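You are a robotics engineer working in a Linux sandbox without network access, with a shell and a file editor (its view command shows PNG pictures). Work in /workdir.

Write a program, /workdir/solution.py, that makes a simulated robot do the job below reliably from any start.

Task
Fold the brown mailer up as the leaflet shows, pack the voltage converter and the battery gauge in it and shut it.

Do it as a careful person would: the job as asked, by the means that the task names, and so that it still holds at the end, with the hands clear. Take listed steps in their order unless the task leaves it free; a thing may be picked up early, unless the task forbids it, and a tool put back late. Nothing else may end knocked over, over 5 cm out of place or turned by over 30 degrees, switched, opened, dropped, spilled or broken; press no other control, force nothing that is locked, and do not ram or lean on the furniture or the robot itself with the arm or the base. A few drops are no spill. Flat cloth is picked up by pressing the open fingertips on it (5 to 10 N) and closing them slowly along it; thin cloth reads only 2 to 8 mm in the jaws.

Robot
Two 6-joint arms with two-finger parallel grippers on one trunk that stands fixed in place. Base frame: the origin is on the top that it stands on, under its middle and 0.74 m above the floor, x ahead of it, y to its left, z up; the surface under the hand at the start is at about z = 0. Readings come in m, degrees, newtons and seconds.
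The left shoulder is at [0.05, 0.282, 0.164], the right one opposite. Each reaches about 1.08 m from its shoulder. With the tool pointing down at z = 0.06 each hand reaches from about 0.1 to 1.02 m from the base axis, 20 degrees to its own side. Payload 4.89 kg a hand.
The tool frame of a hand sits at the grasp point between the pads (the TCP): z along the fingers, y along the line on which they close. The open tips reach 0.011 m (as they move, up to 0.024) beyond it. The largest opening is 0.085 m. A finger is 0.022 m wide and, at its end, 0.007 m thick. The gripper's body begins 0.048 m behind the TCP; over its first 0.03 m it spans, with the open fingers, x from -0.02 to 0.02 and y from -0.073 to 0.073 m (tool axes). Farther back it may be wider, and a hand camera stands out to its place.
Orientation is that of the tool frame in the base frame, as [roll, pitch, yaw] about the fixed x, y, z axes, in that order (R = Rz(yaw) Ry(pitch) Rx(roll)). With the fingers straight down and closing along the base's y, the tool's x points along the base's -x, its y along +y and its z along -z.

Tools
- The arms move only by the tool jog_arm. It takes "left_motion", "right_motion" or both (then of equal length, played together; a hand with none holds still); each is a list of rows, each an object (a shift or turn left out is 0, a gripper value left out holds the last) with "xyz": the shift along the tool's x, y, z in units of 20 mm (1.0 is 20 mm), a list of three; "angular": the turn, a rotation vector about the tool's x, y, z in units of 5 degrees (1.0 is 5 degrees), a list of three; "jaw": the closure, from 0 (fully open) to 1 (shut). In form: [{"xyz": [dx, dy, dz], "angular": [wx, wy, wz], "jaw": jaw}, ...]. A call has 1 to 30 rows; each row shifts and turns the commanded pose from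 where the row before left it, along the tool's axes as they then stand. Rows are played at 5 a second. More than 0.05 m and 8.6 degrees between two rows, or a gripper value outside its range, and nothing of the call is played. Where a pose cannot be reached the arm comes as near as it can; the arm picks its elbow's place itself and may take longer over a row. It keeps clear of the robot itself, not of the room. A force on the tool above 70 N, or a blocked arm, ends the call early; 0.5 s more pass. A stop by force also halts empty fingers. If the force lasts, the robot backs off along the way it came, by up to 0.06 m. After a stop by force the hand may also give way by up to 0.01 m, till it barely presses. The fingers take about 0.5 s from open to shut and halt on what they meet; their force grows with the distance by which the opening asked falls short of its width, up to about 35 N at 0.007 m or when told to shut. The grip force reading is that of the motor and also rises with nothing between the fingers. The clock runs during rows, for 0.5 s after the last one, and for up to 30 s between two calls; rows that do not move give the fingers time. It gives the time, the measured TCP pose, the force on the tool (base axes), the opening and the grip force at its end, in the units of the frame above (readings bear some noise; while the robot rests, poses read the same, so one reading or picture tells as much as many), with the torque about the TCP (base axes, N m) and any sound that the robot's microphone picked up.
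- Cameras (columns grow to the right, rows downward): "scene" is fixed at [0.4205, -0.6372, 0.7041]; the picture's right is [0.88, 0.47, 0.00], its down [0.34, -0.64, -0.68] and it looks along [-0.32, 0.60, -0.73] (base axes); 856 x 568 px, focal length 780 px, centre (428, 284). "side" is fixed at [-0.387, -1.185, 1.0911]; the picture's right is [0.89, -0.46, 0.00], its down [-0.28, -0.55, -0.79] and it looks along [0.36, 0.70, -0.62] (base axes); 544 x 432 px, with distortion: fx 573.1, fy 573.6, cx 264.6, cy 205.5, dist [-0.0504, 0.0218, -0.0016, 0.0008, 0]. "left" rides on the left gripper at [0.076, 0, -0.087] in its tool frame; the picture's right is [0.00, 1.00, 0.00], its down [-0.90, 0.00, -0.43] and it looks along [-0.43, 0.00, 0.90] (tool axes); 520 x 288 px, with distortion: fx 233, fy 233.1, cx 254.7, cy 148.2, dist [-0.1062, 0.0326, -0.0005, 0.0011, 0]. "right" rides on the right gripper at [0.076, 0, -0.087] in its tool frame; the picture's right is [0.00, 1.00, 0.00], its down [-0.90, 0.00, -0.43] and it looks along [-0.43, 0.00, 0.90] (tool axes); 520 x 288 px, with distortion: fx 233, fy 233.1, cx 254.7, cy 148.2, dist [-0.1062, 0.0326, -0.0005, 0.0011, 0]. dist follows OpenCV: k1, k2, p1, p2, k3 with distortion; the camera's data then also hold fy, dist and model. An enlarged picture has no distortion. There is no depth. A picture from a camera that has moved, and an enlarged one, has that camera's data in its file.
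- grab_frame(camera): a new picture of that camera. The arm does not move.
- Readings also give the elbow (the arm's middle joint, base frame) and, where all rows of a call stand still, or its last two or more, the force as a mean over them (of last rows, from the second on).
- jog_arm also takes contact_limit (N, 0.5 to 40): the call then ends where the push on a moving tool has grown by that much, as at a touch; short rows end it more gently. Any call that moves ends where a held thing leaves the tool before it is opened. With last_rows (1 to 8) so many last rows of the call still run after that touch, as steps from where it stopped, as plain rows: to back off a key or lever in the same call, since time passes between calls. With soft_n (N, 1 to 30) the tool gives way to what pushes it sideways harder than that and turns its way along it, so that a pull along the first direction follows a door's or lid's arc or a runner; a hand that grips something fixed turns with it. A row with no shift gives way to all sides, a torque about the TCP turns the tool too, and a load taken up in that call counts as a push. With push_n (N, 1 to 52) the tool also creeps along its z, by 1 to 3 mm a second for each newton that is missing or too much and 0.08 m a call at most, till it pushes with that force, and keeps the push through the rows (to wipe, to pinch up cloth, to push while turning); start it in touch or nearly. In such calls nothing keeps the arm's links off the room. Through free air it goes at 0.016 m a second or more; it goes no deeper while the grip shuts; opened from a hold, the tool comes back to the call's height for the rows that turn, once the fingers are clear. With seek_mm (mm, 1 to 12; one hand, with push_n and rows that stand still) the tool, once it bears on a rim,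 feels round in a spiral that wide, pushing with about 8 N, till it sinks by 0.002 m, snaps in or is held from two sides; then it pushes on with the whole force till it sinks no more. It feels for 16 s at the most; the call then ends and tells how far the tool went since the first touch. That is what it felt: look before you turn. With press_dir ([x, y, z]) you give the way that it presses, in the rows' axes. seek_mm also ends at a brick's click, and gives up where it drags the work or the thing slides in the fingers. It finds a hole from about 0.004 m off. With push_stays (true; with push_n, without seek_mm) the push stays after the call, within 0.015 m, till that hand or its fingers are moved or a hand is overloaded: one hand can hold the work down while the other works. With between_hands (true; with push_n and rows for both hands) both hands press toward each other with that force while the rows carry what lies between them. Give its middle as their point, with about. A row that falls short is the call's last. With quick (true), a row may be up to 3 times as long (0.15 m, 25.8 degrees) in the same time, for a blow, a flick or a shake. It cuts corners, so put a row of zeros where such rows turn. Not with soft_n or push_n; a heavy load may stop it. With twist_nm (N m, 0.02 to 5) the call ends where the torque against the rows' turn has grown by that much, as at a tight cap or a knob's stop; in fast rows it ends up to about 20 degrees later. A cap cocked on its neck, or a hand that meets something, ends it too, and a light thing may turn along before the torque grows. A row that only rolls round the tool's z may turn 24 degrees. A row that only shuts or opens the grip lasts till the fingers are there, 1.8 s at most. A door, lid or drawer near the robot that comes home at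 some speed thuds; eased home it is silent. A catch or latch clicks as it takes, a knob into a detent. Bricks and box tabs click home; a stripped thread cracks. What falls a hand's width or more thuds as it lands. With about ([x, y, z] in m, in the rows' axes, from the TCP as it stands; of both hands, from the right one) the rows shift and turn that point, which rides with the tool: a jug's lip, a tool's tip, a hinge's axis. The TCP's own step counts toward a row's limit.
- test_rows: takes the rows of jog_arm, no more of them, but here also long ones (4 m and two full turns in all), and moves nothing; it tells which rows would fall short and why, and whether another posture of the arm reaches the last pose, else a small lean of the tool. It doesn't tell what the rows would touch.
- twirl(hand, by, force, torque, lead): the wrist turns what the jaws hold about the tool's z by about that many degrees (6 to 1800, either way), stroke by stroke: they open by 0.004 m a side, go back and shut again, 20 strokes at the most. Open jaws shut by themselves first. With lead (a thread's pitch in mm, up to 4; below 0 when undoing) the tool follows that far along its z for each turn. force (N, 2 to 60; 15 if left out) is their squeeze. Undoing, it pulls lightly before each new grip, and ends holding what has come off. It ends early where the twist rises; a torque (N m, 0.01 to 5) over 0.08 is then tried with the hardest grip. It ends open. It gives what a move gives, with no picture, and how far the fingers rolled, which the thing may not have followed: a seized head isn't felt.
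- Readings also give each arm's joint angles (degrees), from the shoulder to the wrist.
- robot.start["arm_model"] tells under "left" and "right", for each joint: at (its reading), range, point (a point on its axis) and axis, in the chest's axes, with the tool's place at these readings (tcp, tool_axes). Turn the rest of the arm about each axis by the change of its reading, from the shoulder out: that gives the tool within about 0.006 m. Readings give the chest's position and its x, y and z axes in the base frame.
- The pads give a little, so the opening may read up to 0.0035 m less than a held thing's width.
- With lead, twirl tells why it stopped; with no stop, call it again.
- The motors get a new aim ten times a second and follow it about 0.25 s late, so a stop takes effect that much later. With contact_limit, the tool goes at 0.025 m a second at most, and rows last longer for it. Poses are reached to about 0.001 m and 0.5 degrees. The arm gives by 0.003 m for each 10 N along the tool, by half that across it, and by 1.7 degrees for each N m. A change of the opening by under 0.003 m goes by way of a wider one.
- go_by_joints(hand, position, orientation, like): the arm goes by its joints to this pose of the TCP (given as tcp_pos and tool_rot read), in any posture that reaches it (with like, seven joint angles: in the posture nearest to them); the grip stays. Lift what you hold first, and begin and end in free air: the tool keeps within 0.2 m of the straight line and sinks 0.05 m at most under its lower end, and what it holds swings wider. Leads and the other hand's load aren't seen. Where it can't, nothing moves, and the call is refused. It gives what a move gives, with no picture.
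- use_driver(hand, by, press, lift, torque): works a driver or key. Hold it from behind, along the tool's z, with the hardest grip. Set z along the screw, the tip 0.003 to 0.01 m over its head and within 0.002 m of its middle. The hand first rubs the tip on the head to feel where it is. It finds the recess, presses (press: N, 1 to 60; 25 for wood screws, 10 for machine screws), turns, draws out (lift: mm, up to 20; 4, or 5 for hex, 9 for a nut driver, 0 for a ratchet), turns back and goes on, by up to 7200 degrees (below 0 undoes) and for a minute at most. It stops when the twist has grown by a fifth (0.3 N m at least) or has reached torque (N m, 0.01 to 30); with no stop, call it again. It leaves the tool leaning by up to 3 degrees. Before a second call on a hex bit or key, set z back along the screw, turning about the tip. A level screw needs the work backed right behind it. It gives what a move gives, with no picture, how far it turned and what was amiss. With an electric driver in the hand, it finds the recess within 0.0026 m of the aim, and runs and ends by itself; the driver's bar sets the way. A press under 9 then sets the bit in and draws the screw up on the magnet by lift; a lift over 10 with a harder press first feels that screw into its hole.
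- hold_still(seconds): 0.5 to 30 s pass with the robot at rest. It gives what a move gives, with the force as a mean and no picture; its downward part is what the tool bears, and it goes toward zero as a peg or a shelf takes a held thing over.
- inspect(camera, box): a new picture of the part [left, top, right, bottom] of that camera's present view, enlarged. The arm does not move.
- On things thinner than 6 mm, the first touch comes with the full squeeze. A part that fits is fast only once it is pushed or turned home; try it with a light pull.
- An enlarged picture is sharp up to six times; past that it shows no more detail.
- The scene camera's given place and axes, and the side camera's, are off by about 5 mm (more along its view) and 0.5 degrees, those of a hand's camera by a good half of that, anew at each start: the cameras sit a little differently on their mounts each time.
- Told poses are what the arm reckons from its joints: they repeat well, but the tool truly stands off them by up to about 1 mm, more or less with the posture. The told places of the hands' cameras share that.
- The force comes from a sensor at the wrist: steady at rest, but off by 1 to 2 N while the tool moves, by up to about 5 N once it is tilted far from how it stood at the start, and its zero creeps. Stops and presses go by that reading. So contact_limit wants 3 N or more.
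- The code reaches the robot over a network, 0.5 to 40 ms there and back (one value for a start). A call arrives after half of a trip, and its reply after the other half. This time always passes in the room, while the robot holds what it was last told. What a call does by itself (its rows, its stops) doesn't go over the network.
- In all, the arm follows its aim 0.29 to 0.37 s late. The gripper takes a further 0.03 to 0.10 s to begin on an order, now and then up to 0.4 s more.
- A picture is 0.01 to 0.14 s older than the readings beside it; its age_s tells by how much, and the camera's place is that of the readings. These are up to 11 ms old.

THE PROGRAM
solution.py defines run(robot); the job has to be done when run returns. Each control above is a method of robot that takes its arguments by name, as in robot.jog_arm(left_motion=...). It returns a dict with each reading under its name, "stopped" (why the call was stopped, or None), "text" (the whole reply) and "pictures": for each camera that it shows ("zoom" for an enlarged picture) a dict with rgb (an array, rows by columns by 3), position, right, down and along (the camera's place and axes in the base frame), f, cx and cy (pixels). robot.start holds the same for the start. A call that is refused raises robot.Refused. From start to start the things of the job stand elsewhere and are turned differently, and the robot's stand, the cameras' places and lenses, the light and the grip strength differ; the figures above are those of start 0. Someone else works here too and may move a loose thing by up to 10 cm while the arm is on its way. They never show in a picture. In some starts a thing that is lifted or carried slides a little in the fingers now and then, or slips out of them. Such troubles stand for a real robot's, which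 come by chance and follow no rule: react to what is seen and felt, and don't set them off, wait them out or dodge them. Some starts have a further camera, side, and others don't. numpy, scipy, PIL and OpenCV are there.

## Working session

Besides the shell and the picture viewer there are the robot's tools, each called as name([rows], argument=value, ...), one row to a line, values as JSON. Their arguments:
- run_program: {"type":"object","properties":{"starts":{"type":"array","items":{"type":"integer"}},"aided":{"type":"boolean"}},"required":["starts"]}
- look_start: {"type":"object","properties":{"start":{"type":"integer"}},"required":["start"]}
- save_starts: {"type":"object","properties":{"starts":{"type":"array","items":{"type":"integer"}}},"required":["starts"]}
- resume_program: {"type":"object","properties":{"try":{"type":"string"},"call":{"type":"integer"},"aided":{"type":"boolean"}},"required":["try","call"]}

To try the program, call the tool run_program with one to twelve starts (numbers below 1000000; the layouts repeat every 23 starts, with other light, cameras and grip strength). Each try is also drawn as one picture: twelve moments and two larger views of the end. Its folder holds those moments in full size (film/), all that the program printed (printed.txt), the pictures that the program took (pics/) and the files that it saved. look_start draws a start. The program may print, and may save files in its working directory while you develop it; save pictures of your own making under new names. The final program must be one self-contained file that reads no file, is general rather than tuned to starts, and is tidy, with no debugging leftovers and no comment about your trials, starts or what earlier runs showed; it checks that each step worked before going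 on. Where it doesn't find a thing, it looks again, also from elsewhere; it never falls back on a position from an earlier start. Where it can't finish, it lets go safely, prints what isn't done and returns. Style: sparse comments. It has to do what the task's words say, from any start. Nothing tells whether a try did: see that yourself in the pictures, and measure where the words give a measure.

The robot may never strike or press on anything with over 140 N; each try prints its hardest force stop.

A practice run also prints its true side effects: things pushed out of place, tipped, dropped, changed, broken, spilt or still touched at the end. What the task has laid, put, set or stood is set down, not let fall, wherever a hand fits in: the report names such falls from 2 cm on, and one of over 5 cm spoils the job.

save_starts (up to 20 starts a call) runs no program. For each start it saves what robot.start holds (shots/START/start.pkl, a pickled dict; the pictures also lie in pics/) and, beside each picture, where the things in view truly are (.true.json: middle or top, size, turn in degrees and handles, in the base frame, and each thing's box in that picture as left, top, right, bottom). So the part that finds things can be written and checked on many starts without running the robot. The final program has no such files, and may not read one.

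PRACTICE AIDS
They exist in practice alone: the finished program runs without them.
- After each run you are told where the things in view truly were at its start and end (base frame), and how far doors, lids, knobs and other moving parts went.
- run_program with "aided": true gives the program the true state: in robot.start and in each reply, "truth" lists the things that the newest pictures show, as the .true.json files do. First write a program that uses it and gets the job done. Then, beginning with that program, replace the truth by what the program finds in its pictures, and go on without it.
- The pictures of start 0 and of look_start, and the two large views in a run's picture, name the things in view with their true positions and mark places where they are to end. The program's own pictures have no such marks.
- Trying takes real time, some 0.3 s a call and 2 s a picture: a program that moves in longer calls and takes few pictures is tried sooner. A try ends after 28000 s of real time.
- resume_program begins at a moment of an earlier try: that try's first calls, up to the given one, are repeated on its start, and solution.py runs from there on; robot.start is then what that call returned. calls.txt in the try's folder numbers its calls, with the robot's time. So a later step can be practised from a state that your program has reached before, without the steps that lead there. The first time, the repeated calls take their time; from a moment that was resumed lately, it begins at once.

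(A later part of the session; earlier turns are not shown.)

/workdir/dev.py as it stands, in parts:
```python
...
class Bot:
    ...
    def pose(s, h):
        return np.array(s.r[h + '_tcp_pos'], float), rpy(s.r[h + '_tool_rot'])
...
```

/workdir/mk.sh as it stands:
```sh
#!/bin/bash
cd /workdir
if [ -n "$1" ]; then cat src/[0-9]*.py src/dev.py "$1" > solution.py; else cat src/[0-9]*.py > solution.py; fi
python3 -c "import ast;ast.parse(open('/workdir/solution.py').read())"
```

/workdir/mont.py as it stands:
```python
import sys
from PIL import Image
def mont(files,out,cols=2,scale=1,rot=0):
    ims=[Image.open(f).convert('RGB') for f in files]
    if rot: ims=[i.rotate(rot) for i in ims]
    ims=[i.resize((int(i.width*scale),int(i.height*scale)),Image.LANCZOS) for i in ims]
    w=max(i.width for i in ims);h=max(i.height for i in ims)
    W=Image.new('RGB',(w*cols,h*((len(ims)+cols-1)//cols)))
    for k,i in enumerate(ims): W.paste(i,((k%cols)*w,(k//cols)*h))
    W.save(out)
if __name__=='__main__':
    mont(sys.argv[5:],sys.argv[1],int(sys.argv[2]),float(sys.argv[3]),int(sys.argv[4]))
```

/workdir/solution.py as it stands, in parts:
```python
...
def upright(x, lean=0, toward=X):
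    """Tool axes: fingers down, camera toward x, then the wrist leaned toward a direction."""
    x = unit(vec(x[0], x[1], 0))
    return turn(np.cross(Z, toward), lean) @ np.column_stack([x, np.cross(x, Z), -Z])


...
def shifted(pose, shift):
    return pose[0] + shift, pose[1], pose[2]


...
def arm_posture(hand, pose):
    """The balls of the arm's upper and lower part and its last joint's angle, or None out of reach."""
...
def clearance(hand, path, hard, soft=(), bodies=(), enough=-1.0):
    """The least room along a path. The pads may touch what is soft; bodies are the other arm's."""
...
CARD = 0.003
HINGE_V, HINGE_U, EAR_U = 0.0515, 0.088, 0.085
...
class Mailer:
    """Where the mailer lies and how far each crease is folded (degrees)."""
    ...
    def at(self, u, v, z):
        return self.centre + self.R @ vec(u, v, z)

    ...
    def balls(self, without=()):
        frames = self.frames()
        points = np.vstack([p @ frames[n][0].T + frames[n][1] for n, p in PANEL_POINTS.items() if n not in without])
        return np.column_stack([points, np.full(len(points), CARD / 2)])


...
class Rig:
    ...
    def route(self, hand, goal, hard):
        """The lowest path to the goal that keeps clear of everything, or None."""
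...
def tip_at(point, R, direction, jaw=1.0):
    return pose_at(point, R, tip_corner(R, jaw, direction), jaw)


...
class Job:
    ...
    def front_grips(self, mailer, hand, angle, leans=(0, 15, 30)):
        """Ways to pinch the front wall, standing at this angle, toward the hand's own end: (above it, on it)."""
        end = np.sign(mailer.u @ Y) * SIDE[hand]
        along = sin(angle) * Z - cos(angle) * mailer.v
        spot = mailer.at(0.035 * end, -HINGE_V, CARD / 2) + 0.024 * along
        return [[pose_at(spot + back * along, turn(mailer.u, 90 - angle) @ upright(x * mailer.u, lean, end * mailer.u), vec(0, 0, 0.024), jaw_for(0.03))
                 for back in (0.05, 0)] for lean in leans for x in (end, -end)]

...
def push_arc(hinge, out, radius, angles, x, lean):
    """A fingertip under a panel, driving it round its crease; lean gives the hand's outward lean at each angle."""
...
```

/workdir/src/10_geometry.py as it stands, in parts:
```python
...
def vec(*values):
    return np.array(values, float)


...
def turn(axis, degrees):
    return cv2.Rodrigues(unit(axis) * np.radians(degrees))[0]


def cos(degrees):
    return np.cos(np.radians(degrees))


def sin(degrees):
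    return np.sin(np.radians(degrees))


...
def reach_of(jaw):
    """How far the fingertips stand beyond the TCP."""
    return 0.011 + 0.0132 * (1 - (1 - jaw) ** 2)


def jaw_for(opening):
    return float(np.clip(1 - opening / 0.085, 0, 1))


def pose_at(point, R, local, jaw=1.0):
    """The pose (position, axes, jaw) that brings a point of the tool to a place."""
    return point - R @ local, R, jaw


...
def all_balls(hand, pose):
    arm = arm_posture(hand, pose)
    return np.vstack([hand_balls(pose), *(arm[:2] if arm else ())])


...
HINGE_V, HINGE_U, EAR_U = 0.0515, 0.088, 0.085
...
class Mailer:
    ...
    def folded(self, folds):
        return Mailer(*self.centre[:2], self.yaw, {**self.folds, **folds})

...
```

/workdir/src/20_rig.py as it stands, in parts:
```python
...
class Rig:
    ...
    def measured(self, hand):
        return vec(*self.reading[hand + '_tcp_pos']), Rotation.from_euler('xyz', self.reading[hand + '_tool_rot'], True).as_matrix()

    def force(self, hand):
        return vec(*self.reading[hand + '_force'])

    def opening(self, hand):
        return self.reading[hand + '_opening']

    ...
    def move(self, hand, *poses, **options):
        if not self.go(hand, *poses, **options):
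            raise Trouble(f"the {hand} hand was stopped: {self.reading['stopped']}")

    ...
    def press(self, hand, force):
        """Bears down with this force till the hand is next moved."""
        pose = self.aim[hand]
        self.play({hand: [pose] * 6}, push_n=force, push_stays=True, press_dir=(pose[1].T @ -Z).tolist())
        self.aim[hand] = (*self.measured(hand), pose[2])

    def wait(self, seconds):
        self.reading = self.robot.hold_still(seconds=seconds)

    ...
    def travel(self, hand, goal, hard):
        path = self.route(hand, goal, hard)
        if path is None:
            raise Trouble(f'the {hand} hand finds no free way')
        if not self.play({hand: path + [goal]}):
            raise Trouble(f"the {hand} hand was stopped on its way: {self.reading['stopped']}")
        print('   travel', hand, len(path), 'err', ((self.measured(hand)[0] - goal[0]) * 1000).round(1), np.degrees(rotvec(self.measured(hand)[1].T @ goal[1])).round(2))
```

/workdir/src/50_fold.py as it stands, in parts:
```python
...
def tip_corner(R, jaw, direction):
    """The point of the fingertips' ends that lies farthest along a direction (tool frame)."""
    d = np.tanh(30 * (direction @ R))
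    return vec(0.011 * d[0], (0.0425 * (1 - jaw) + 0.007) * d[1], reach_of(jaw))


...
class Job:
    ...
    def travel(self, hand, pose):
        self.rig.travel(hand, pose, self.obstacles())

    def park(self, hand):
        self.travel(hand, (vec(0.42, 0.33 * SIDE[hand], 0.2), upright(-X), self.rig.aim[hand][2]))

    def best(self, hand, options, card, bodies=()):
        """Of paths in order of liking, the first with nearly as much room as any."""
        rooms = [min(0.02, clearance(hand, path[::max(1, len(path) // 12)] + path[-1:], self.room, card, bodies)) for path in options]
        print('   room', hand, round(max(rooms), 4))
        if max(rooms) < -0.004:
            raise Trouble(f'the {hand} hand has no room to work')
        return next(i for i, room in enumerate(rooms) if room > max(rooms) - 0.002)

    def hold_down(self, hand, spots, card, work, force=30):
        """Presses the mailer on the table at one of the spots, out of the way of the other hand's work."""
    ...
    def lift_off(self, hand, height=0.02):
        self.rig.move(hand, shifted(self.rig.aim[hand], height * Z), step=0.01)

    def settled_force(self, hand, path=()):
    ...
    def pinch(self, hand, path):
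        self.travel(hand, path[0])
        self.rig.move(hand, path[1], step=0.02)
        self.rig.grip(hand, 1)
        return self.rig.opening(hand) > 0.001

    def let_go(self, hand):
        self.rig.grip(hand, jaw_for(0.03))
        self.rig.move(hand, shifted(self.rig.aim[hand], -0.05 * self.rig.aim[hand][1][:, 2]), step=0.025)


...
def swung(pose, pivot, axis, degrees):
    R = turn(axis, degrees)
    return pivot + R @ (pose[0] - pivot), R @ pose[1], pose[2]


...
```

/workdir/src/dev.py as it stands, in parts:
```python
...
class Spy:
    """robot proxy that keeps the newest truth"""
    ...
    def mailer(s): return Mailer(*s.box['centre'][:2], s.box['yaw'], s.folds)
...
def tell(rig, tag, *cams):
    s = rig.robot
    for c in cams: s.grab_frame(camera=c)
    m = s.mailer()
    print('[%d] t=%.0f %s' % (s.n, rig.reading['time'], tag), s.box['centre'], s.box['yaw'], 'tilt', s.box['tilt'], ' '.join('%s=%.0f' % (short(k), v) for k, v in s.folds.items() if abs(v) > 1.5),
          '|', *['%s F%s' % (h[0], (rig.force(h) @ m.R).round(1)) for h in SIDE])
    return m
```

resume_program(try="017_start1", call=36, aided=true)

```text
start 1: the program crashed; ended at 106 s after 14 calls; force stops 0; side effects: none; picture: runs/020_start1/film.png
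truly, at the start (base frame, m): brown mailer middle [0.217, -0.124, 0.002], turned 110.0 degrees; voltage converter middle [0.095, 0.209, 0.012], turned -68.0 degrees; brown mailer inside top [0.214, -0.125, 0.003], turned 110.0 degrees; battery gauge middle [0.33, 0.281, 0.009], turned 140.0 degrees; brown mailer left front ear middle [0.328, -0.198, 0.002], turned to -0.0 degrees (shut 90.0, open 0.0); brown mailer front wall middle [0.293, -0.097, 0.002], turned to 0.0 degrees (shut 90.0, open 0.0); brown mailer left inner wall middle [0.279, -0.296, 0.002], turned to -0.0 degrees (shut 90.0, open 0.0); brown mailer left wall top middle [0.268, -0.266, 0.002], turned to -0.0 degrees (shut 90.0, open 0.0)
truly, at the end (base frame, m): brown mailer middle [0.26, -0.151, 0.008], turned 90.0 degrees; voltage converter middle [0.095, 0.209, 0.012], turned -68.0 degrees; brown mailer inside top [0.256, -0.151, 0.009], turned 90.0 degrees; battery gauge middle [0.33, 0.281, 0.009], turned 140.0 degrees; brown mailer front wall middle [0.313, -0.151, 0.043], turned to 79.4 degrees (shut 90.0, open 0.0); brown mailer right back ear middle [0.181, -0.044, 0.002], turned to 0.6 degrees (shut 90.0, open 0.0); brown mailer back wall middle [0.18, -0.152, 0.002], turned to 7.0 degrees (shut 90.0, open 0.0); brown mailer left front ear middle [0.314, -0.259, 0.042], turned to -1.1 degrees (shut 90.0, open 0.0); brown mailer right lid wing middle [0.1, -0.053, 0.002], turned to 0.7 degrees (shut 90.0, open 0.0); brown mailer lid middle [0.1, -0.152, 0.002], turned to 0.2 degrees (shut 90.0, open 0.0); brown mailer right outer wall middle [0.26, -0.033, 0.008], turned to 0.7 degrees (shut 90.0, open 0.0); brown mailer left outer wall middle [0.261, -0.269, 0.008], turned to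 0.8 degrees (shut 90.0, open 0.0); brown mailer right wall top middle [0.26, -0.001, 0.009], turned to -0.0 degrees (shut 90.0, open 0.0); brown mailer right front ear middle [0.313, -0.044, 0.042], turned to -1.1 degrees (shut 90.0, open 0.0); brown mailer left wall top middle [0.261, -0.302, 0.009], turned to -0.0 degrees (shut 90.0, open 0.0); brown mailer right inner wall middle [0.26, 0.031, 0.009], turned to -0.0 degrees (shut 90.0, open 0.0)
truly, parts that move: brown mailer left front ear turns from 90 (shut) to 0 (open) degrees: -0 at the start, -1.1 to -0 on the way, -1.1 at the end; brown mailer front wall turns from 90 (shut) to 0 (open) degrees: 0 at the start, 0 to 80.5 on the way, 79.4 at the end; brown mailer left inner wall turns from 90 (shut) to 0 (open) degrees: -0 at the start, -0 to -0 on the way, -0 at the end; brown mailer left wall top turns from 90 (shut) to 0 (open) degrees: -0 at the start, -0 to -0 on the way, -0 at the end; brown mailer right front ear turns from 90 (shut) to 0 (open) degrees: -1.1 at the start, -1.1 to -1.1 on the way, -1.1 at the end; brown mailer right outer wall turns from 90 (shut) to 0 (open) degrees: 0.1 at the start, 0 to 1.3 on the way, 0.7 at the end; brown mailer right wall top turns from 90 (shut) to 0 (open) degrees: -0 at the start, -0 to -0 on the way, -0 at the end; brown mailer back wall turns from 90 (shut) to 0 (open) degrees: -0 at the start, -0 to 36 on the way, 7 at the end
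[0] t=75 start [0.261, -0.15, 0.002] 90.0 tilt 0 front=79 | l F[ 0.3 -0.1  0.3] r F[ 1.4  0.1 -0.7]
   travel left 18 err [ 0.6 -0.2  0.9] [ 0.3  0.  -0.1]
   room right 0.02
   travel right 15 err [-0.6  0.8  0.6] [0.   0.28 0.15]
True 0.0027
   room left 0.02
   travel left 20 err [-0.2  0.  -0.1] [-0.1 -0.1  0. ]
   [6] stopped: stopped in row 7 (left hand): the force on the tool changed by as much
[7] t=96 held [0.261, -0.15, 0.002] 90.0 tilt 0 front=79 | l F[ 6.7  3.  24.8] r F[ 1.3 -0.8  0.1]
[9] t=99 tilted [0.25, -0.151, 0.033] 90.0 tilt 36 front=80 back=36 | l F[ 5.2  2.9 24.3] r F[-1.8 -2.6 -4. ]
[10] t=102 back [0.261, -0.151, 0.002] 90.0 tilt 0 front=79 | l F[ 5.3  2.4 23.8] r F[2.9 0.5 4.4]
[14] t=106 let go [0.26, -0.151, 0.008] 90.0 tilt 7 front=79 back=7 | l F[ 0.6 -0.4  0.6] r F[0.6 1.3 0.3]
   room right 0.0186
Traceback (most recent call last):
  File "solution.py", line 543, in run
    job.travel('right', shifted(work[0], 0.03 * out))
    ~~~~~~~~~~^^^^^^^^^^^^^^^^^^^^^^^^^^^^^^^^^^^^^^^
  File "solution.py", line 387, in travel
    self.rig.travel(hand, pose, self.obstacles())
    ~~~~~~~~~~~~~~~^^^^^^^^^^^^^^^^^^^^^^^^^^^^^^
  File "solution.py", line 354, in travel
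    raise Trouble(f'the {hand} hand finds no free way')
<run_path>.Trouble: the right hand finds no free way
```

```bash
cd /workdir; cat > fake.py <<'EOF'
"""offline dry run: rows are integrated, touches happen after 8 mm"""
import numpy as np, pickle
from scipy.spatial.transform import Rotation as Rot
class Fake:
    class Refused(Exception): pass
    def __init__(s, n=1):
        s.start = pickle.load(open(f'/workdir/shots/{n}/start.pkl', 'rb'))
        s.p = {h: [np.array(s.start[h + '_tcp_pos']), Rot.from_euler('xyz', s.start[h + '_tool_rot'], True).as_matrix(), 0.0] for h in ('left', 'right')}
        s.t = 0; s.log = []
    def put(s, h, pose):
        s.p[h] = list(pose); s.start = s.reply()
    def reply(s, stopped=None):
        r = {'stopped': stopped, 'text': '', 'time': s.t}
        for h, (p, R, j) in s.p.items():
            r[h + '_tcp_pos'] = p.tolist(); r[h + '_tool_rot'] = Rot.from_matrix(R).as_euler('xyz', True).tolist(); r[h + '_force'] = [0, 0, 0]; r[h + '_opening'] = max(0.0027, 0.085 * (1 - j))
        return r
    def jog_arm(s, contact_limit=None, **kw):
        stop = None
        for h in s.p:
            d = 0
            for row in kw.get(h + '_motion', []):
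                p, R, j = s.p[h]; step = np.array(row['xyz']) * 0.02
                assert np.linalg.norm(step) <= 0.05 and np.linalg.norm(row['angular']) * 5 <= 8.6, row
                s.p[h] = [p + R @ step, R @ Rot.from_rotvec(np.radians(np.array(row['angular']) * 5)).as_matrix(), row['jaw']]
                s.log.append((h, tuple(s.p[h])))
                d += np.linalg.norm(step)
                if contact_limit and d > 0.0075: stop = 'touch'; break
        s.t += 0.5 + 0.2 * max(len(kw.get(h + '_motion', [])) for h in s.p)
        return s.reply(stop)
    def hold_still(s, seconds): s.t += seconds; return s.reply()
EOF
cat > t.py <<'EOF'
from solution import *
from fake import Fake
f=Fake(); m=Mailer(.26,-.151,90,{'front':79,'back':7})
job=Job(f); job.mailer=m
f.put('left',tip_at(m.at(.06,.09,.05),upright(Y,10,Y),-Z))
for g in job.front_grips(m,'right',79)[:2]:
    f.put('right',g[0]); job=Job(f); job.mailer=m
    out = m.v; hinge = m.at(0.035, HINGE_V, CARD / 2)
    lean = lambda a: np.interp(a, (70, 120), (30, 0))
    for x in (out,-out):
        work = push_arc(hinge, out, 0.198, np.arange(4, 139, 4.96), x, lean)
        goal=shifted(work[0],.03*out)
        print(arm_posture('right',g[0])[2],arm_posture('right',goal) and arm_posture('right',goal)[2],clearance('right',[goal],m.balls()))
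        t=time.time();r=job.rig.route('right',goal,m.balls());print(r and len(r),time.time()-t)
EOF
python3 t.py
```

```text
-73.70955159030855 107.47048383736457 0.01930833322309841
None 8.254984617233276
-73.70955159030855 -72.52951616263543 0.01930833322309841
None 8.300631523132324
106.29044840969146 107.47048383736457 0.01930833322309841
None 8.504401683807373
106.29044840969146 -72.52951616263543 0.01930833322309841
None 7.079385042190552
```

```bash
cd /workdir; cat > e.py <<'EOF'
def run(robot):
    robot = Spy(robot); job = Job(robot); rig = job.rig
    m = job.mailer = tell(rig, 'start')
    job.park('left')
    pivot = m.at(0, HINGE_V, CARD / 2)
    grips = job.front_grips(m, 'right', m.folds['front'])
    options = [g + [swung(g[1], pivot, -m.u, a) for a in (10, 20, 30, 40)] for g in grips]
    work = options[job.best('right', options, m.balls(without=['front']))]
    print(job.pinch('right', work[:2]), rig.opening('right'))
    job.hold_down('left', [m.at(0.06, 0.09, CARD)], m.balls(), work, 25)
    tilt = [(*p[:2], 1) for p in work[1:]]
    rig.move('right', *tilt, step=0.01, swing=4)
    rig.move('right', *tilt[:0:-1], step=0.01, swing=4)
    job.lift_off('left', 0.05)
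    rig.move('right', tilt[0], step=0.01, swing=4); m = job.mailer = tell(rig, 'back', 'scene')
    out = m.v; hinge = m.at(0.035, HINGE_V, CARD / 2)
    lean = lambda a: np.interp(a, (70, 120), (30, 0))
    options = [push_arc(hinge, out, 0.198, np.arange(4, 139, 4.96), x, lean) for x in (out, -out)]
    work = options[job.best('right', options, m.balls(without=['lid', 'flap']))]
    job.hold_down('left', [m.at(0.15, 0, CARD)], np.vstack([m.folded({'back': a}).balls() for a in (90, 105, 120, 135)]), work + tilt[:1], 25)
    job.let_go('right')
    job.travel('right', shifted(work[0], 0.03 * out))
    tell(rig, 'held', 'right')
    rig.move('right', *work[:6], step=0.012); tell(rig, '30', 'scene')
    rig.move('right', *work[6:18], step=0.02); tell(rig, '90', 'scene')
    rig.move('right', *work[18:], step=0.02); tell(rig, '138', 'scene')
    rig.wait(12); rig.move('right', *work[:13:-1], shifted(work[13], 0.03 * out + 0.01 * Z)); tell(rig, 'rest', 'right', 'scene')
EOF
./mk.sh e.py
```

```text
(no output)
```

resume_program(try="017_start1", call=36, aided=true)

```text
start 1: the program crashed; ended at 79 s after 1 calls; force stops 0; side effects: none; picture: runs/021_start1/film.png
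truly, at the start (base frame, m): brown mailer middle [0.217, -0.124, 0.002], turned 110.0 degrees; voltage converter middle [0.095, 0.209, 0.012], turned -68.0 degrees; brown mailer inside top [0.214, -0.125, 0.003], turned 110.0 degrees; battery gauge middle [0.33, 0.281, 0.009], turned 140.0 degrees; brown mailer left front ear middle [0.328, -0.198, 0.002], turned to -0.0 degrees (shut 90.0, open 0.0); brown mailer front wall middle [0.293, -0.097, 0.002], turned to 0.0 degrees (shut 90.0, open 0.0); brown mailer left inner wall middle [0.279, -0.296, 0.002], turned to -0.0 degrees (shut 90.0, open 0.0); brown mailer left wall top middle [0.268, -0.266, 0.002], turned to -0.0 degrees (shut 90.0, open 0.0)
truly, at the end (base frame, m): brown mailer middle [0.261, -0.15, 0.002], turned 90.0 degrees; voltage converter middle [0.095, 0.209, 0.012], turned -68.0 degrees; brown mailer inside top [0.257, -0.15, 0.003], turned 90.0 degrees; battery gauge middle [0.33, 0.281, 0.009], turned 140.0 degrees; brown mailer left front ear middle [0.318, -0.258, 0.029], turned to -1.1 degrees (shut 90.0, open 0.0); brown mailer left inner wall middle [0.261, -0.333, 0.002], turned to -0.0 degrees (shut 90.0, open 0.0); brown mailer left wall top middle [0.261, -0.301, 0.002], turned to -0.0 degrees (shut 90.0, open 0.0); brown mailer left outer wall middle [0.261, -0.268, 0.002], turned to 0.1 degrees (shut 90.0, open 0.0); brown mailer front wall middle [0.318, -0.15, 0.03], turned to 79.3 degrees (shut 90.0, open 0.0); brown mailer left back ear middle [0.181, -0.258, 0.002], turned to 0.1 degrees (shut 90.0, open 0.0); brown mailer right inner wall middle [0.26, 0.032, 0.002], turned to -0.0 degrees (shut 90.0, open 0.0); blue parts tray middle [0.096, 0.208, 0.006], turned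 118.0 degrees; brown mailer back wall middle [0.179, -0.151, 0.002], turned to -0.0 degrees (shut 90.0, open 0.0); brown mailer left lid wing middle [0.1, -0.249, 0.002], turned to 0.1 degrees (shut 90.0, open 0.0); brown mailer right wall top middle [0.26, 0.0, 0.002], turned to -0.0 degrees (shut 90.0, open 0.0); brown mailer right front ear middle [0.317, -0.043, 0.029], turned to -1.1 degrees (shut 90.0, open 0.0)
truly, parts that move: brown mailer left front ear turns from 90 (shut) to 0 (open) degrees: -0 at the start, -1.1 to -0 on the way, -1.1 at the end; brown mailer front wall turns from 90 (shut) to 0 (open) degrees: 0 at the start, 0 to 79.3 on the way, 79.3 at the end; brown mailer left inner wall turns from 90 (shut) to 0 (open) degrees: -0 at the start, -0 to -0 on the way, -0 at the end; brown mailer left wall top turns from 90 (shut) to 0 (open) degrees: -0 at the start, -0 to -0 on the way, -0 at the end; brown mailer right front ear turns from 90 (shut) to 0 (open) degrees: -1.1 at the start, -1.1 to -1.1 on the way, -1.1 at the end; brown mailer right outer wall turns from 90 (shut) to 0 (open) degrees: 0.1 at the start, 0.1 to 0.1 on the way, 0.1 at the end; brown mailer right wall top turns from 90 (shut) to 0 (open) degrees: -0 at the start, -0 to -0 on the way, -0 at the end; brown mailer back wall turns from 90 (shut) to 0 (open) degrees: -0 at the start, -0 to -0 on the way, -0 at the end
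[0] t=75 start [0.261, -0.15, 0.002] 90.0 tilt 0 front=79 | l F[ 0.3 -0.1  0.3] r F[ 1.4  0.1 -0.7]
   travel left 18 err [ 0.6 -0.1  1.3] [ 0.1  0.1 -0.1]
   room right -1.0
Traceback (most recent call last):
  File "solution.py", line 531, in run
    work = options[job.best('right', options, m.balls(without=['front']))]
                   ~~~~~~~~^^^^^^^^^^^^^^^^^^^^^^^^^^^^^^^^^^^^^^^^^^^^^^
  File "solution.py", line 397, in best
    raise Trouble(f'the {hand} hand has no room to work')
<run_path>.Trouble: the right hand has no room to work
```

```bash
cd /workdir; sed -i 's/(10, 20, 30, 40)/(10, 20, 30, 37)/' e.py; ./mk.sh e.py
```

```text
(no output)
```

resume_program(try="017_start1", call=36, aided=true)

```text
start 1: the program ran to its end; ended at 144 s after 29 calls; force stops 0; side effects: post mailer right roll is still touched; picture: runs/022_start1/film.png
truly, at the start (base frame, m): brown mailer middle [0.217, -0.124, 0.002], turned 110.0 degrees; voltage converter middle [0.095, 0.209, 0.012], turned -68.0 degrees; brown mailer inside top [0.214, -0.125, 0.003], turned 110.0 degrees; battery gauge middle [0.33, 0.281, 0.009], turned 140.0 degrees; brown mailer left front ear middle [0.328, -0.198, 0.002], turned to -0.0 degrees (shut 90.0, open 0.0); brown mailer front wall middle [0.293, -0.097, 0.002], turned to 0.0 degrees (shut 90.0, open 0.0); brown mailer left inner wall middle [0.279, -0.296, 0.002], turned to -0.0 degrees (shut 90.0, open 0.0); brown mailer left wall top middle [0.268, -0.266, 0.002], turned to -0.0 degrees (shut 90.0, open 0.0)
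truly, at the end (base frame, m): brown mailer middle [0.261, -0.151, 0.002], turned 90.0 degrees; voltage converter middle [0.095, 0.209, 0.012], turned -68.0 degrees; brown mailer inside top [0.257, -0.151, 0.003], turned 90.0 degrees; battery gauge middle [0.33, 0.281, 0.009], turned 140.0 degrees; brown mailer right wall top middle [0.261, 0.0, 0.001], turned to 0.6 degrees (shut 90.0, open 0.0); brown mailer right inner wall middle [0.261, 0.032, 0.002], turned to -0.0 degrees (shut 90.0, open 0.0); brown mailer right outer wall middle [0.261, -0.033, 0.001], turned to -0.1 degrees (shut 90.0, open 0.0); brown mailer right front ear middle [0.318, -0.044, 0.029], turned to -1.0 degrees (shut 90.0, open 0.0); brown mailer right back ear middle [0.203, -0.044, 0.029], turned to 0.5 degrees (shut 90.0, open 0.0); brown mailer tuck flap middle [0.167, -0.151, 0.181], turned to 1.5 degrees (shut 90.0, open 0.0); brown mailer right lid wing middle [0.184, -0.053, 0.108], turned to 0.7 degrees (shut 90.0, open 0.0); brown mailer lid middle [0.183, -0.151, 0.107], turned to 1.3 degrees (shut 90.0, open 0.0); brown mailer front wall middle [0.318, -0.151, 0.03], turned to 79.1 degrees (shut 90.0, open 0.0); brown mailer back wall middle [0.202, -0.151, 0.03], turned to 75.5 degrees (shut 90.0, open 0.0); brown mailer left lid wing middle [0.183, -0.25, 0.107], turned to 0.1 degrees (shut 90.0, open 0.0); brown mailer left back ear middle [0.202, -0.259, 0.029], turned to 0.0 degrees (shut 90.0, open 0.0)
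truly, parts that move: brown mailer left front ear turns from 90 (shut) to 0 (open) degrees: -0 at the start, -1.1 to -0 on the way, -1 at the end; brown mailer front wall turns from 90 (shut) to 0 (open) degrees: 0 at the start, 0 to 80.2 on the way, 79.1 at the end; brown mailer left inner wall turns from 90 (shut) to 0 (open) degrees: -0 at the start, -0 to -0 on the way, -0 at the end; brown mailer left wall top turns from 90 (shut) to 0 (open) degrees: -0 at the start, -0 to -0 on the way, -0 at the end; brown mailer right front ear turns from 90 (shut) to 0 (open) degrees: -1.1 at the start, -1.1 to -1 on the way, -1 at the end; brown mailer right outer wall turns from 90 (shut) to 0 (open) degrees: 0.1 at the start, -0.1 to 2.1 on the way, -0.1 at the end; brown mailer right wall top turns from 90 (shut) to 0 (open) degrees: -0 at the start, -0 to 0.6 on the way, 0.6 at the end; brown mailer back wall turns from 90 (shut) to 0 (open) degrees: -0 at the start, -0.1 to 131.5 on the way, 75.5 at the end
[0] t=75 start [0.261, -0.15, 0.002] 90.0 tilt 0 front=79 | l F[ 0.3 -0.1  0.3] r F[ 1.4  0.1 -0.7]
   travel left 18 err [ 0.3 -0.3  0.6] [ 0.3  0.2 -0.1]
   room right 0.02
   travel right 15 err [0.3 0.4 0.8] [-0.    0.35 -0.24]
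True 0.0027
   room left 0.02
   travel left 20 err [ 0.3  0.5 -0. ] [ 0.07 -0.3  -0.2 ]
   [6] stopped: stopped in row 7 (left hand): the force on the tool changed by as much
[12] t=104 back [0.261, -0.151, 0.002] 90.0 tilt 0 front=79 back=10 | l F[ 1.  -0.6  0.5] r F[0.1 1.5 3.4]
   room right 0.0185
   room left 0.0146
   travel left 7 err [ 0.6  0.2 -8.7] [-0.15  0.5  -0.26]
   [14] stopped: stopped in row 3 (left hand): the force on the tool changed by as much
   travel right 19 err [-2.7  5.7 12.3] [ 1.65 -9.5  -0.23]
[19] t=118 held [0.261, -0.151, 0.002] 90.0 tilt 0 front=79 back=10 | l F[ 4.3  3.5 24.6] r F[  0.1 -21.   34.3]
[21] t=121 30 [0.261, -0.151, 0.002] 90.0 tilt 0 front=79 back=26 lid=6 | l F[ 4.5  3.6 24.8] r F[-1.3 -0.1 -2.2]
[23] t=124 90 [0.261, -0.151, 0.002] 90.0 tilt 0 front=79 back=80 lid=11 flap=3 | l F[ 4.3  3.6 24.3] r F[-0.8  0.4 -1. ]
[25] t=127 138 [0.261, -0.151, 0.002] 90.0 tilt 0 front=79 back=131 lid=9 flap=3 | l F[ 4.7  3.4 24.5] r F[0.2 0.6 0.7]
[29] t=144 rest [0.261, -0.151, 0.002] 90.0 tilt 0 front=79 back=76 | l F[ 4.4  3.1 24.5] r F[-1.2 -1.9 -1.3]
```

```bash
cd /workdir; python3 - <<'EOF'
import json,glob
for s in range(23):
    d={}
    for f in glob.glob(f'shots/{s}/pics/*.true.json'):
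        for t in json.load(open(f))['things']: d[t['name']]=t
    l=d.get('mailer leaflet'); t=d.get('blue parts tray'); m=d['brown mailer']
    if s==0: print(l,t)
    f=lambda t:t and (t['centre'][:2],t['yaw'])
    print(s,f(m),'L',f(l),'T',f(t),'C',f(d.get('voltage converter')),'G',f(d.get('battery gauge')))
EOF
tail -1 runs/022_start1/calls.txt
```

```text
{'name': 'mailer leaflet', 'centre': [0.51, 0.003, 0.133], 'size': [0.42, 0.193, 0.265], 'yaw': -88.0, 'tilt': 0, 'foot_top_z': [0.0, 0.265], 'box': [-13, 18, 232, 276]} None
0 ([0.148, 0.132], -64.0) L ([0.51, 0.003], -88.0) T None C ([0.207, -0.283], 102.0) G ([0.107, -0.103], 23.0)
1 ([0.217, -0.124], 110.0) L None T None C ([0.095, 0.209], -68.0) G ([0.33, 0.281], 140.0)
2 ([0.159, -0.083], 74.0) L None T None C ([0.089, 0.209], 3.0) G ([0.221, 0.349], 39.0)
3 ([0.226, -0.02], 69.0) L None T None C ([0.269, 0.182], 172.0) G ([0.224, 0.34], -95.0)
4 ([0.16, -0.118], 92.0) L None T None C ([0.209, 0.29], 167.0) G ([0.005, 0.219], 75.0)
5 ([0.195, -0.178], 114.0) L None T ([0.247, 0.237], 71.0) C ([0.213, 0.263], -37.0) G ([0.166, 0.088], -56.0)
6 ([0.159, 0.144], -99.0) L ([0.488, -0.087], -98.0) T ([0.192, -0.26], -62.0) C ([0.225, -0.22], 11.0) G ([0.226, -0.134], 118.0)
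7 ([0.203, -0.1], 106.0) L None T None C ([0.005, 0.221], 52.0) G ([0.11, 0.249], 31.0)
8 ([0.141, -0.189], 109.0) L None T None C ([0.069, 0.195], 134.0) G ([0.172, 0.049], 113.0)
9 ([0.188, -0.078], 108.0) L None T None C ([0.036, 0.147], -115.0) G ([0.095, 0.259], -106.0)
10 ([0.199, -0.084], 76.0) L None T None C ([0.018, 0.273], 75.0) G ([0.229, 0.236], -60.0)
11 ([0.107, -0.147], 98.0) L None T None C ([0.028, 0.278], 31.0) G ([0.236, 0.065], 79.0)
12 ([0.143, -0.165], 104.0) L None T None C ([0.242, 0.158], 65.0) G ([0.059, 0.246], 23.0)
13 ([0.15, -0.161], 55.0) L None T None C ([0.013, 0.202], -146.0) G ([0.232, 0.104], 5.0)
14 ([0.28, -0.08], 88.0) L None T None C ([0.043, 0.15], 25.0) G ([0.346, 0.107], 119.0)
15 ([0.185, -0.074], 110.0) L None T None C ([0.024, 0.2], -1.0) G ([0.12, 0.155], 77.0)
16 ([0.14, 0.082], -101.0) L ([0.496, 0.098], -88.0) T None C ([0.01, -0.227], 84.0) G ([0.011, -0.129], 178.0)
17 ([0.144, -0.143], 92.0) L None T None C ([0.128, 0.215], 54.0) G ([0.265, 0.185], -56.0)
18 ([0.142, 0.106], -101.0) L ([0.511, 0.023], -85.0) T None C ([0.237, -0.194], -164.0) G ([0.009, -0.203], -95.0)
19 ([0.156, -0.109], 118.0) L None T None C ([0.021, 0.136], -110.0) G ([0.241, 0.177], -138.0)
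20 ([0.177, -0.098], 58.0) L None T None C ([0.283, 0.222], 172.0) G ([0.188, 0.358], -164.0)
21 ([0.105, -0.155], 107.0) L None T None C ([0.03, 0.184], 119.0) G ([0.243, 0.271], -134.0)
22 ([0.15, -0.104], 94.0) L None T None C ([0.103, 0.265], -39.0) G ([0.234, 0.169], -101.0)
65 143.6 s grab_frame
```

```bash
cd /workdir
python3 - <<'EOF'
p='src/20_rig.py'; s=open(p).read()
a=s.index("        print('   travel'")
s=s[:a]+'''        self.resync(hand)
        if np.linalg.norm(self.aim[hand][0] - goal[0]) > 0.0015:
            print('   travel', hand, 'err', ((self.aim[hand][0] - goal[0]) * 1000).round(1), self.force(hand))

    def resync(self, hand):
        """In free air the hand stands where it is aimed."""
        self.aim[hand] = (*self.measured(hand), self.aim[hand][2])
'''
s=s.replace("        self.aim[hand] = (*self.measured(hand), pose[2])\n","        self.resync(hand)\n")
open(p,'w').write(s)
p='src/50_fold.py'; s=open(p).read()
s=s.replace('''        self.rig.move(hand, shifted(self.rig.aim[hand], height * Z), step=0.01)
''','''        self.rig.move(hand, shifted(self.rig.aim[hand], (height + 0.01) * Z), step=0.015)
        self.rig.resync(hand)
''')
s+='''

def tip_against(point, R, normal):
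    """The closed fingertips' middle over a point of a face, just touching it."""
    centre = vec(0, 0, reach_of(1))
    return pose_at(point - normal * (normal @ R @ (tip_corner(R, 1, normal) - centre)), R, centre)


def ear_paths(mailer, wall, end, angles):
    """Ways for a fingertip to sweep an ear round, from behind its wall to the inside."""
    ear, side = (wall + ' ear', end), 1 if wall == 'back' else -1
    frames = [mailer.folded({ear: a}).frames()[ear] for a in angles]
    points = [R @ vec(end * (EAR_U + 0.034), side * (HINGE_V + 0.019), 0) + t for R, t in frames]
    out, inward = end * mailer.u, -side * mailer.v
    paths = []
    for first, last, roll, spin in itertools.product((10, 25, 35, 45), (0, 40, 75), (90, 270, 0, 180), (0, 1)):
        path = []
        for a, point, (R, _) in zip(angles, points, frames):
            t = np.interp(a, (30, 130), (0, 1))
            x = turn(Z, roll - spin * t * 90 * end * side) @ out
            path.append(tip_against(point, upright(x, first + (18 - first) * t, cos(last * t) * out + sin(last * t) * inward), R[:, 2]))
        paths.append(path)
    return paths


def roll_path(mailer, end, x, v, slant):
    """The inner finger raises an end panel and drives it over the ears while the outer one backs it."""
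    out = end * mailer.u
    keys = [(HINGE_U + 0.107 * cos(a) + 0.007, 0.0015 + 0.107 * sin(a), np.interp(a, (40, 85), (25, 15)), None) for a in range(10, 86, 5)]
    for a in range(0, 91, 10):
        u = 0.0845 - 0.046 * sin(a) + 0.0115 * cos(a)
        keys.append((u, 0.0605 + 0.046 * cos(a) + 0.0015 * sin(a), 15, max(u, np.interp(a, (70, 90), (0.098, 0.094)))))
    keys += [(0.042, 0.054, 13, 0.091), (0.045, 0.045, 10, 0.0905), (0.047, 0.036, 6, 0.0905), (0.052, 0.03, 3, 0.0905),
             (0.06, 0.028, 0, 0.09), (0.068, 0.028, 0, 0.09), (0.074, 0.028, 0, 0.0897), (0.079, 0.028, 0, 0.0897)]
    path = []
    for u, z, lean, outer in keys:
        R = turn(mailer.u, slant) @ upright(x, lean, out)
        opening = 0 if outer is None else (outer - u) / cos(lean)
        jaw = jaw_for(opening)
        path.append(pose_at(mailer.at(end * u, v, z), R, vec(0, -np.sign(R[:, 1] @ out) * opening / 2, reach_of(jaw)), jaw))
    return path
'''
open(p,'w').write(s)
p='src/dev.py'; s=open(p).read()
s+='''
def leaflet_balls(x, y, yaw):
    R = turn(Z, yaw)
    return np.array([[*(vec(x, y, 0) + R @ vec(a, -0.0965 + 0.193 * t + 0.016, 0.265 * t - 0.012)), 0.02] for a in np.linspace(-.2, .2, 21) for t in np.linspace(0.03, 0.97, 16)])
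'''
open(p,'w').write(s)
EOF
cat > e.py <<'EOF'
def run(robot):
    robot = Spy(robot); job = Job(robot); rig = job.rig
    job.room = leaflet_balls(-.163, -.091, 88)
    m = job.mailer = tell(rig, 'start')
    job.lift_off('left', 0.03)
    grips = job.front_grips(m, 'right', m.folds['front'], leans=(15, 8, 0))
    work = grips[job.best('right', grips, m.balls(without=['front']), all_balls('left', rig.aim['left']))]
    job.pinch('right', work)
    rig.move('right', swung(rig.aim['right'], m.at(0, -HINGE_V, CARD / 2), m.u, m.folds['front'] - 89))
    m = job.mailer = tell(rig, 'pinched', 'left')
    holder = all_balls('right', rig.aim['right'])
    for wall in ('back', 'front'):
        ear = (wall + ' ear', 1)
        options = ear_paths(m, wall, 1, np.arange(-15, 146, 10))
        k = job.best('left', options, m.balls(without=[ear]), holder); work = options[k]; print(k)
        job.travel('left', work[0])
        rig.move('left', *work, step=0.01); tell(rig, 'ear', 'left')
        rig.wait(4); rig.move('left', *work[:6:-1]); m = job.mailer = tell(rig, 'rest', 'left')
        rig.move('left', shifted(work[7], 0.03 * m.u + 0.01 * Z))
    grip = rig.aim['right']
    options = [roll_path(m, 1, x, v, slant) for v, slant in ((-0.005, 0), (-0.008, 8), (-0.01, 14)) for x in (-m.v, m.v)]
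    k = job.best('left', options, m.folded({'back': 90}).balls(without=[(n, 1) for n in ('outer', 'top', 'inner', 'front ear', 'back ear')]), holder); work = options[k]; print(k)
    job.travel('left', shifted(work[0], 0.035 * m.u))
    rig.move('right', swung(grip, m.at(-HINGE_U, 0, 0), -m.v, 10), swing=3); tell(rig, 'tilted', 'left')
    rig.move('left', work[0], step=0.015)
    rig.move('right', grip, swing=2); tell(rig, 'on finger', 'left')
    for a, b in ((0, 8), (8, 16), (16, 21), (21, 26), (26, 30), (30, 34)):
        rig.move('left', *work[a:b], step=0.008); tell(rig, 'roll %d' % b, 'left'); print(rig.opening('left'))
    rig.grip('left', 1, 4); tell(rig, 'pinch', 'left'); print(rig.opening('left'))
    rig.move('left', shifted(rig.aim['left'], -0.003 * Z)); tell(rig, 'down', 'left')
    job.let_go('left'); tell(rig, 'free', 'left', 'right', 'scene')
EOF
./mk.sh e.py
```

```text
(no output)
```

resume_program(try="022_start1", call=65, aided=true)

```text
start 1: the program crashed; ended at 165 s after 8 calls; force stops 1, the hardest at 70 N; side effects: post mailer front is still touched; post mailer right back ear is still touched; picture: runs/023_start1/film.png
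truly, at the start (base frame, m): brown mailer middle [0.217, -0.124, 0.002], turned 110.0 degrees; voltage converter middle [0.095, 0.209, 0.012], turned -68.0 degrees; brown mailer inside top [0.214, -0.125, 0.003], turned 110.0 degrees; battery gauge middle [0.33, 0.281, 0.009], turned 140.0 degrees; brown mailer left front ear middle [0.328, -0.198, 0.002], turned to -0.0 degrees (shut 90.0, open 0.0); brown mailer front wall middle [0.293, -0.097, 0.002], turned to 0.0 degrees (shut 90.0, open 0.0); brown mailer left inner wall middle [0.279, -0.296, 0.002], turned to -0.0 degrees (shut 90.0, open 0.0); brown mailer left wall top middle [0.268, -0.266, 0.002], turned to -0.0 degrees (shut 90.0, open 0.0)
truly, at the end (base frame, m): brown mailer middle [0.286, -0.158, 0.007], turned 79.0 degrees; voltage converter middle [0.095, 0.209, 0.012], turned -68.0 degrees; brown mailer inside top [0.282, -0.157, 0.008], turned 79.0 degrees; battery gauge middle [0.33, 0.281, 0.009], turned 140.0 degrees; brown mailer front wall middle [0.335, -0.166, 0.036], turned to 92.1 degrees (shut 90.0, open 0.0); brown mailer right back ear middle [0.234, -0.039, 0.02], turned to 20.7 degrees (shut 90.0, open 0.0); brown mailer right lid wing middle [0.157, -0.031, 0.046], turned to -1.3 degrees (shut 90.0, open 0.0); brown mailer left front ear middle [0.315, -0.272, 0.041], turned to -1.0 degrees (shut 90.0, open 0.0); brown mailer left outer wall middle [0.264, -0.274, 0.013], turned to 0.1 degrees (shut 90.0, open 0.0); brown mailer right outer wall middle [0.308, -0.042, 0.002], turned to 2.9 degrees (shut 90.0, open 0.0); brown mailer right wall top middle [0.314, -0.01, 0.002], turned to 1.3 degrees (shut 90.0, open 0.0); brown mailer right inner wall middle [0.321, 0.021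, 0.003], turned to -0.0 degrees (shut 90.0, open 0.0); brown mailer left wall top middle [0.257, -0.306, 0.014], turned to -0.0 degrees (shut 90.0, open 0.0); brown mailer back wall middle [0.209, -0.143, 0.019], turned to 26.0 degrees (shut 90.0, open 0.0); brown mailer lid middle [0.138, -0.127, 0.051], turned to -1.7 degrees (shut 90.0, open 0.0); brown mailer left back ear middle [0.19, -0.248, 0.023], turned to 0.0 degrees (shut 90.0, open 0.0)
truly, parts that move: brown mailer left front ear turns from 90 (shut) to 0 (open) degrees: -0 at the start, -1.1 to -0 on the way, -1 at the end; brown mailer front wall turns from 90 (shut) to 0 (open) degrees: 0 at the start, 0 to 92.1 on the way, 92.1 at the end; brown mailer left inner wall turns from 90 (shut) to 0 (open) degrees: -0 at the start, -0 to -0 on the way, -0 at the end; brown mailer left wall top turns from 90 (shut) to 0 (open) degrees: -0 at the start, -0 to -0 on the way, -0 at the end; brown mailer right front ear turns from 90 (shut) to 0 (open) degrees: -1.1 at the start, -1.5 to -1 on the way, -1.5 at the end; brown mailer right outer wall turns from 90 (shut) to 0 (open) degrees: 0.1 at the start, -0.1 to 2.9 on the way, 2.9 at the end; brown mailer right wall top turns from 90 (shut) to 0 (open) degrees: -0 at the start, -0 to 1.3 on the way, 1.3 at the end; brown mailer back wall turns from 90 (shut) to 0 (open) degrees: -0 at the start, -0.1 to 131.5 on the way, 26 at the end
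[0] t=144 start [0.261, -0.151, 0.002] 90.0 tilt 0 front=79 back=76 | l F[ 4.   3.3 24.8] r F[-1.  -2.3 -1.2]
   room right 0.02
[6] t=156 pinched [0.26, -0.151, 0.002] 90.0 tilt 0 front=89 back=73 | l F[2.6 0.  1.9] r F[ 0.7 -0.3 -0.6]
   room left 0.02
85
   travel left err [-7.3  3.8  1.2] [-20.9  17.   11.5]
   [8] stopped: stopped in row 13 (left hand): the force on the tool passed its limit 
Traceback (most recent call last):
  File "solution.py", line 592, in run
    rig.move('left', *work, step=0.01); tell(rig, 'ear', 'left')
    ~~~~~~~~^^^^^^^^^^^^^^^^^^^^^^^^^^
  File "solution.py", line 317, in move
    raise Trouble(f"the {hand} hand was stopped: {self.reading['stopped']}")
<run_path>.Trouble: the left hand was stopped: stopped in row 13 (left hand): the force on the tool passed its limit at 70 N (the readings are from after the stop); the commanded pose is now the measured one
```

```bash
cd /workdir; ls runs/023_start1/film; python3 mont.py v.png 2 0.9 0 $(ls runs/023_start1/film/* | tail -4)
```

```text
00_75s.png
01_84s.png
02_92s.png
03_99s.png
04_104s.png
05_110s.png
06_124s.png
07_140s.png
08_144s.png
09_152s.png
10_162s.png
11_165s.png
```

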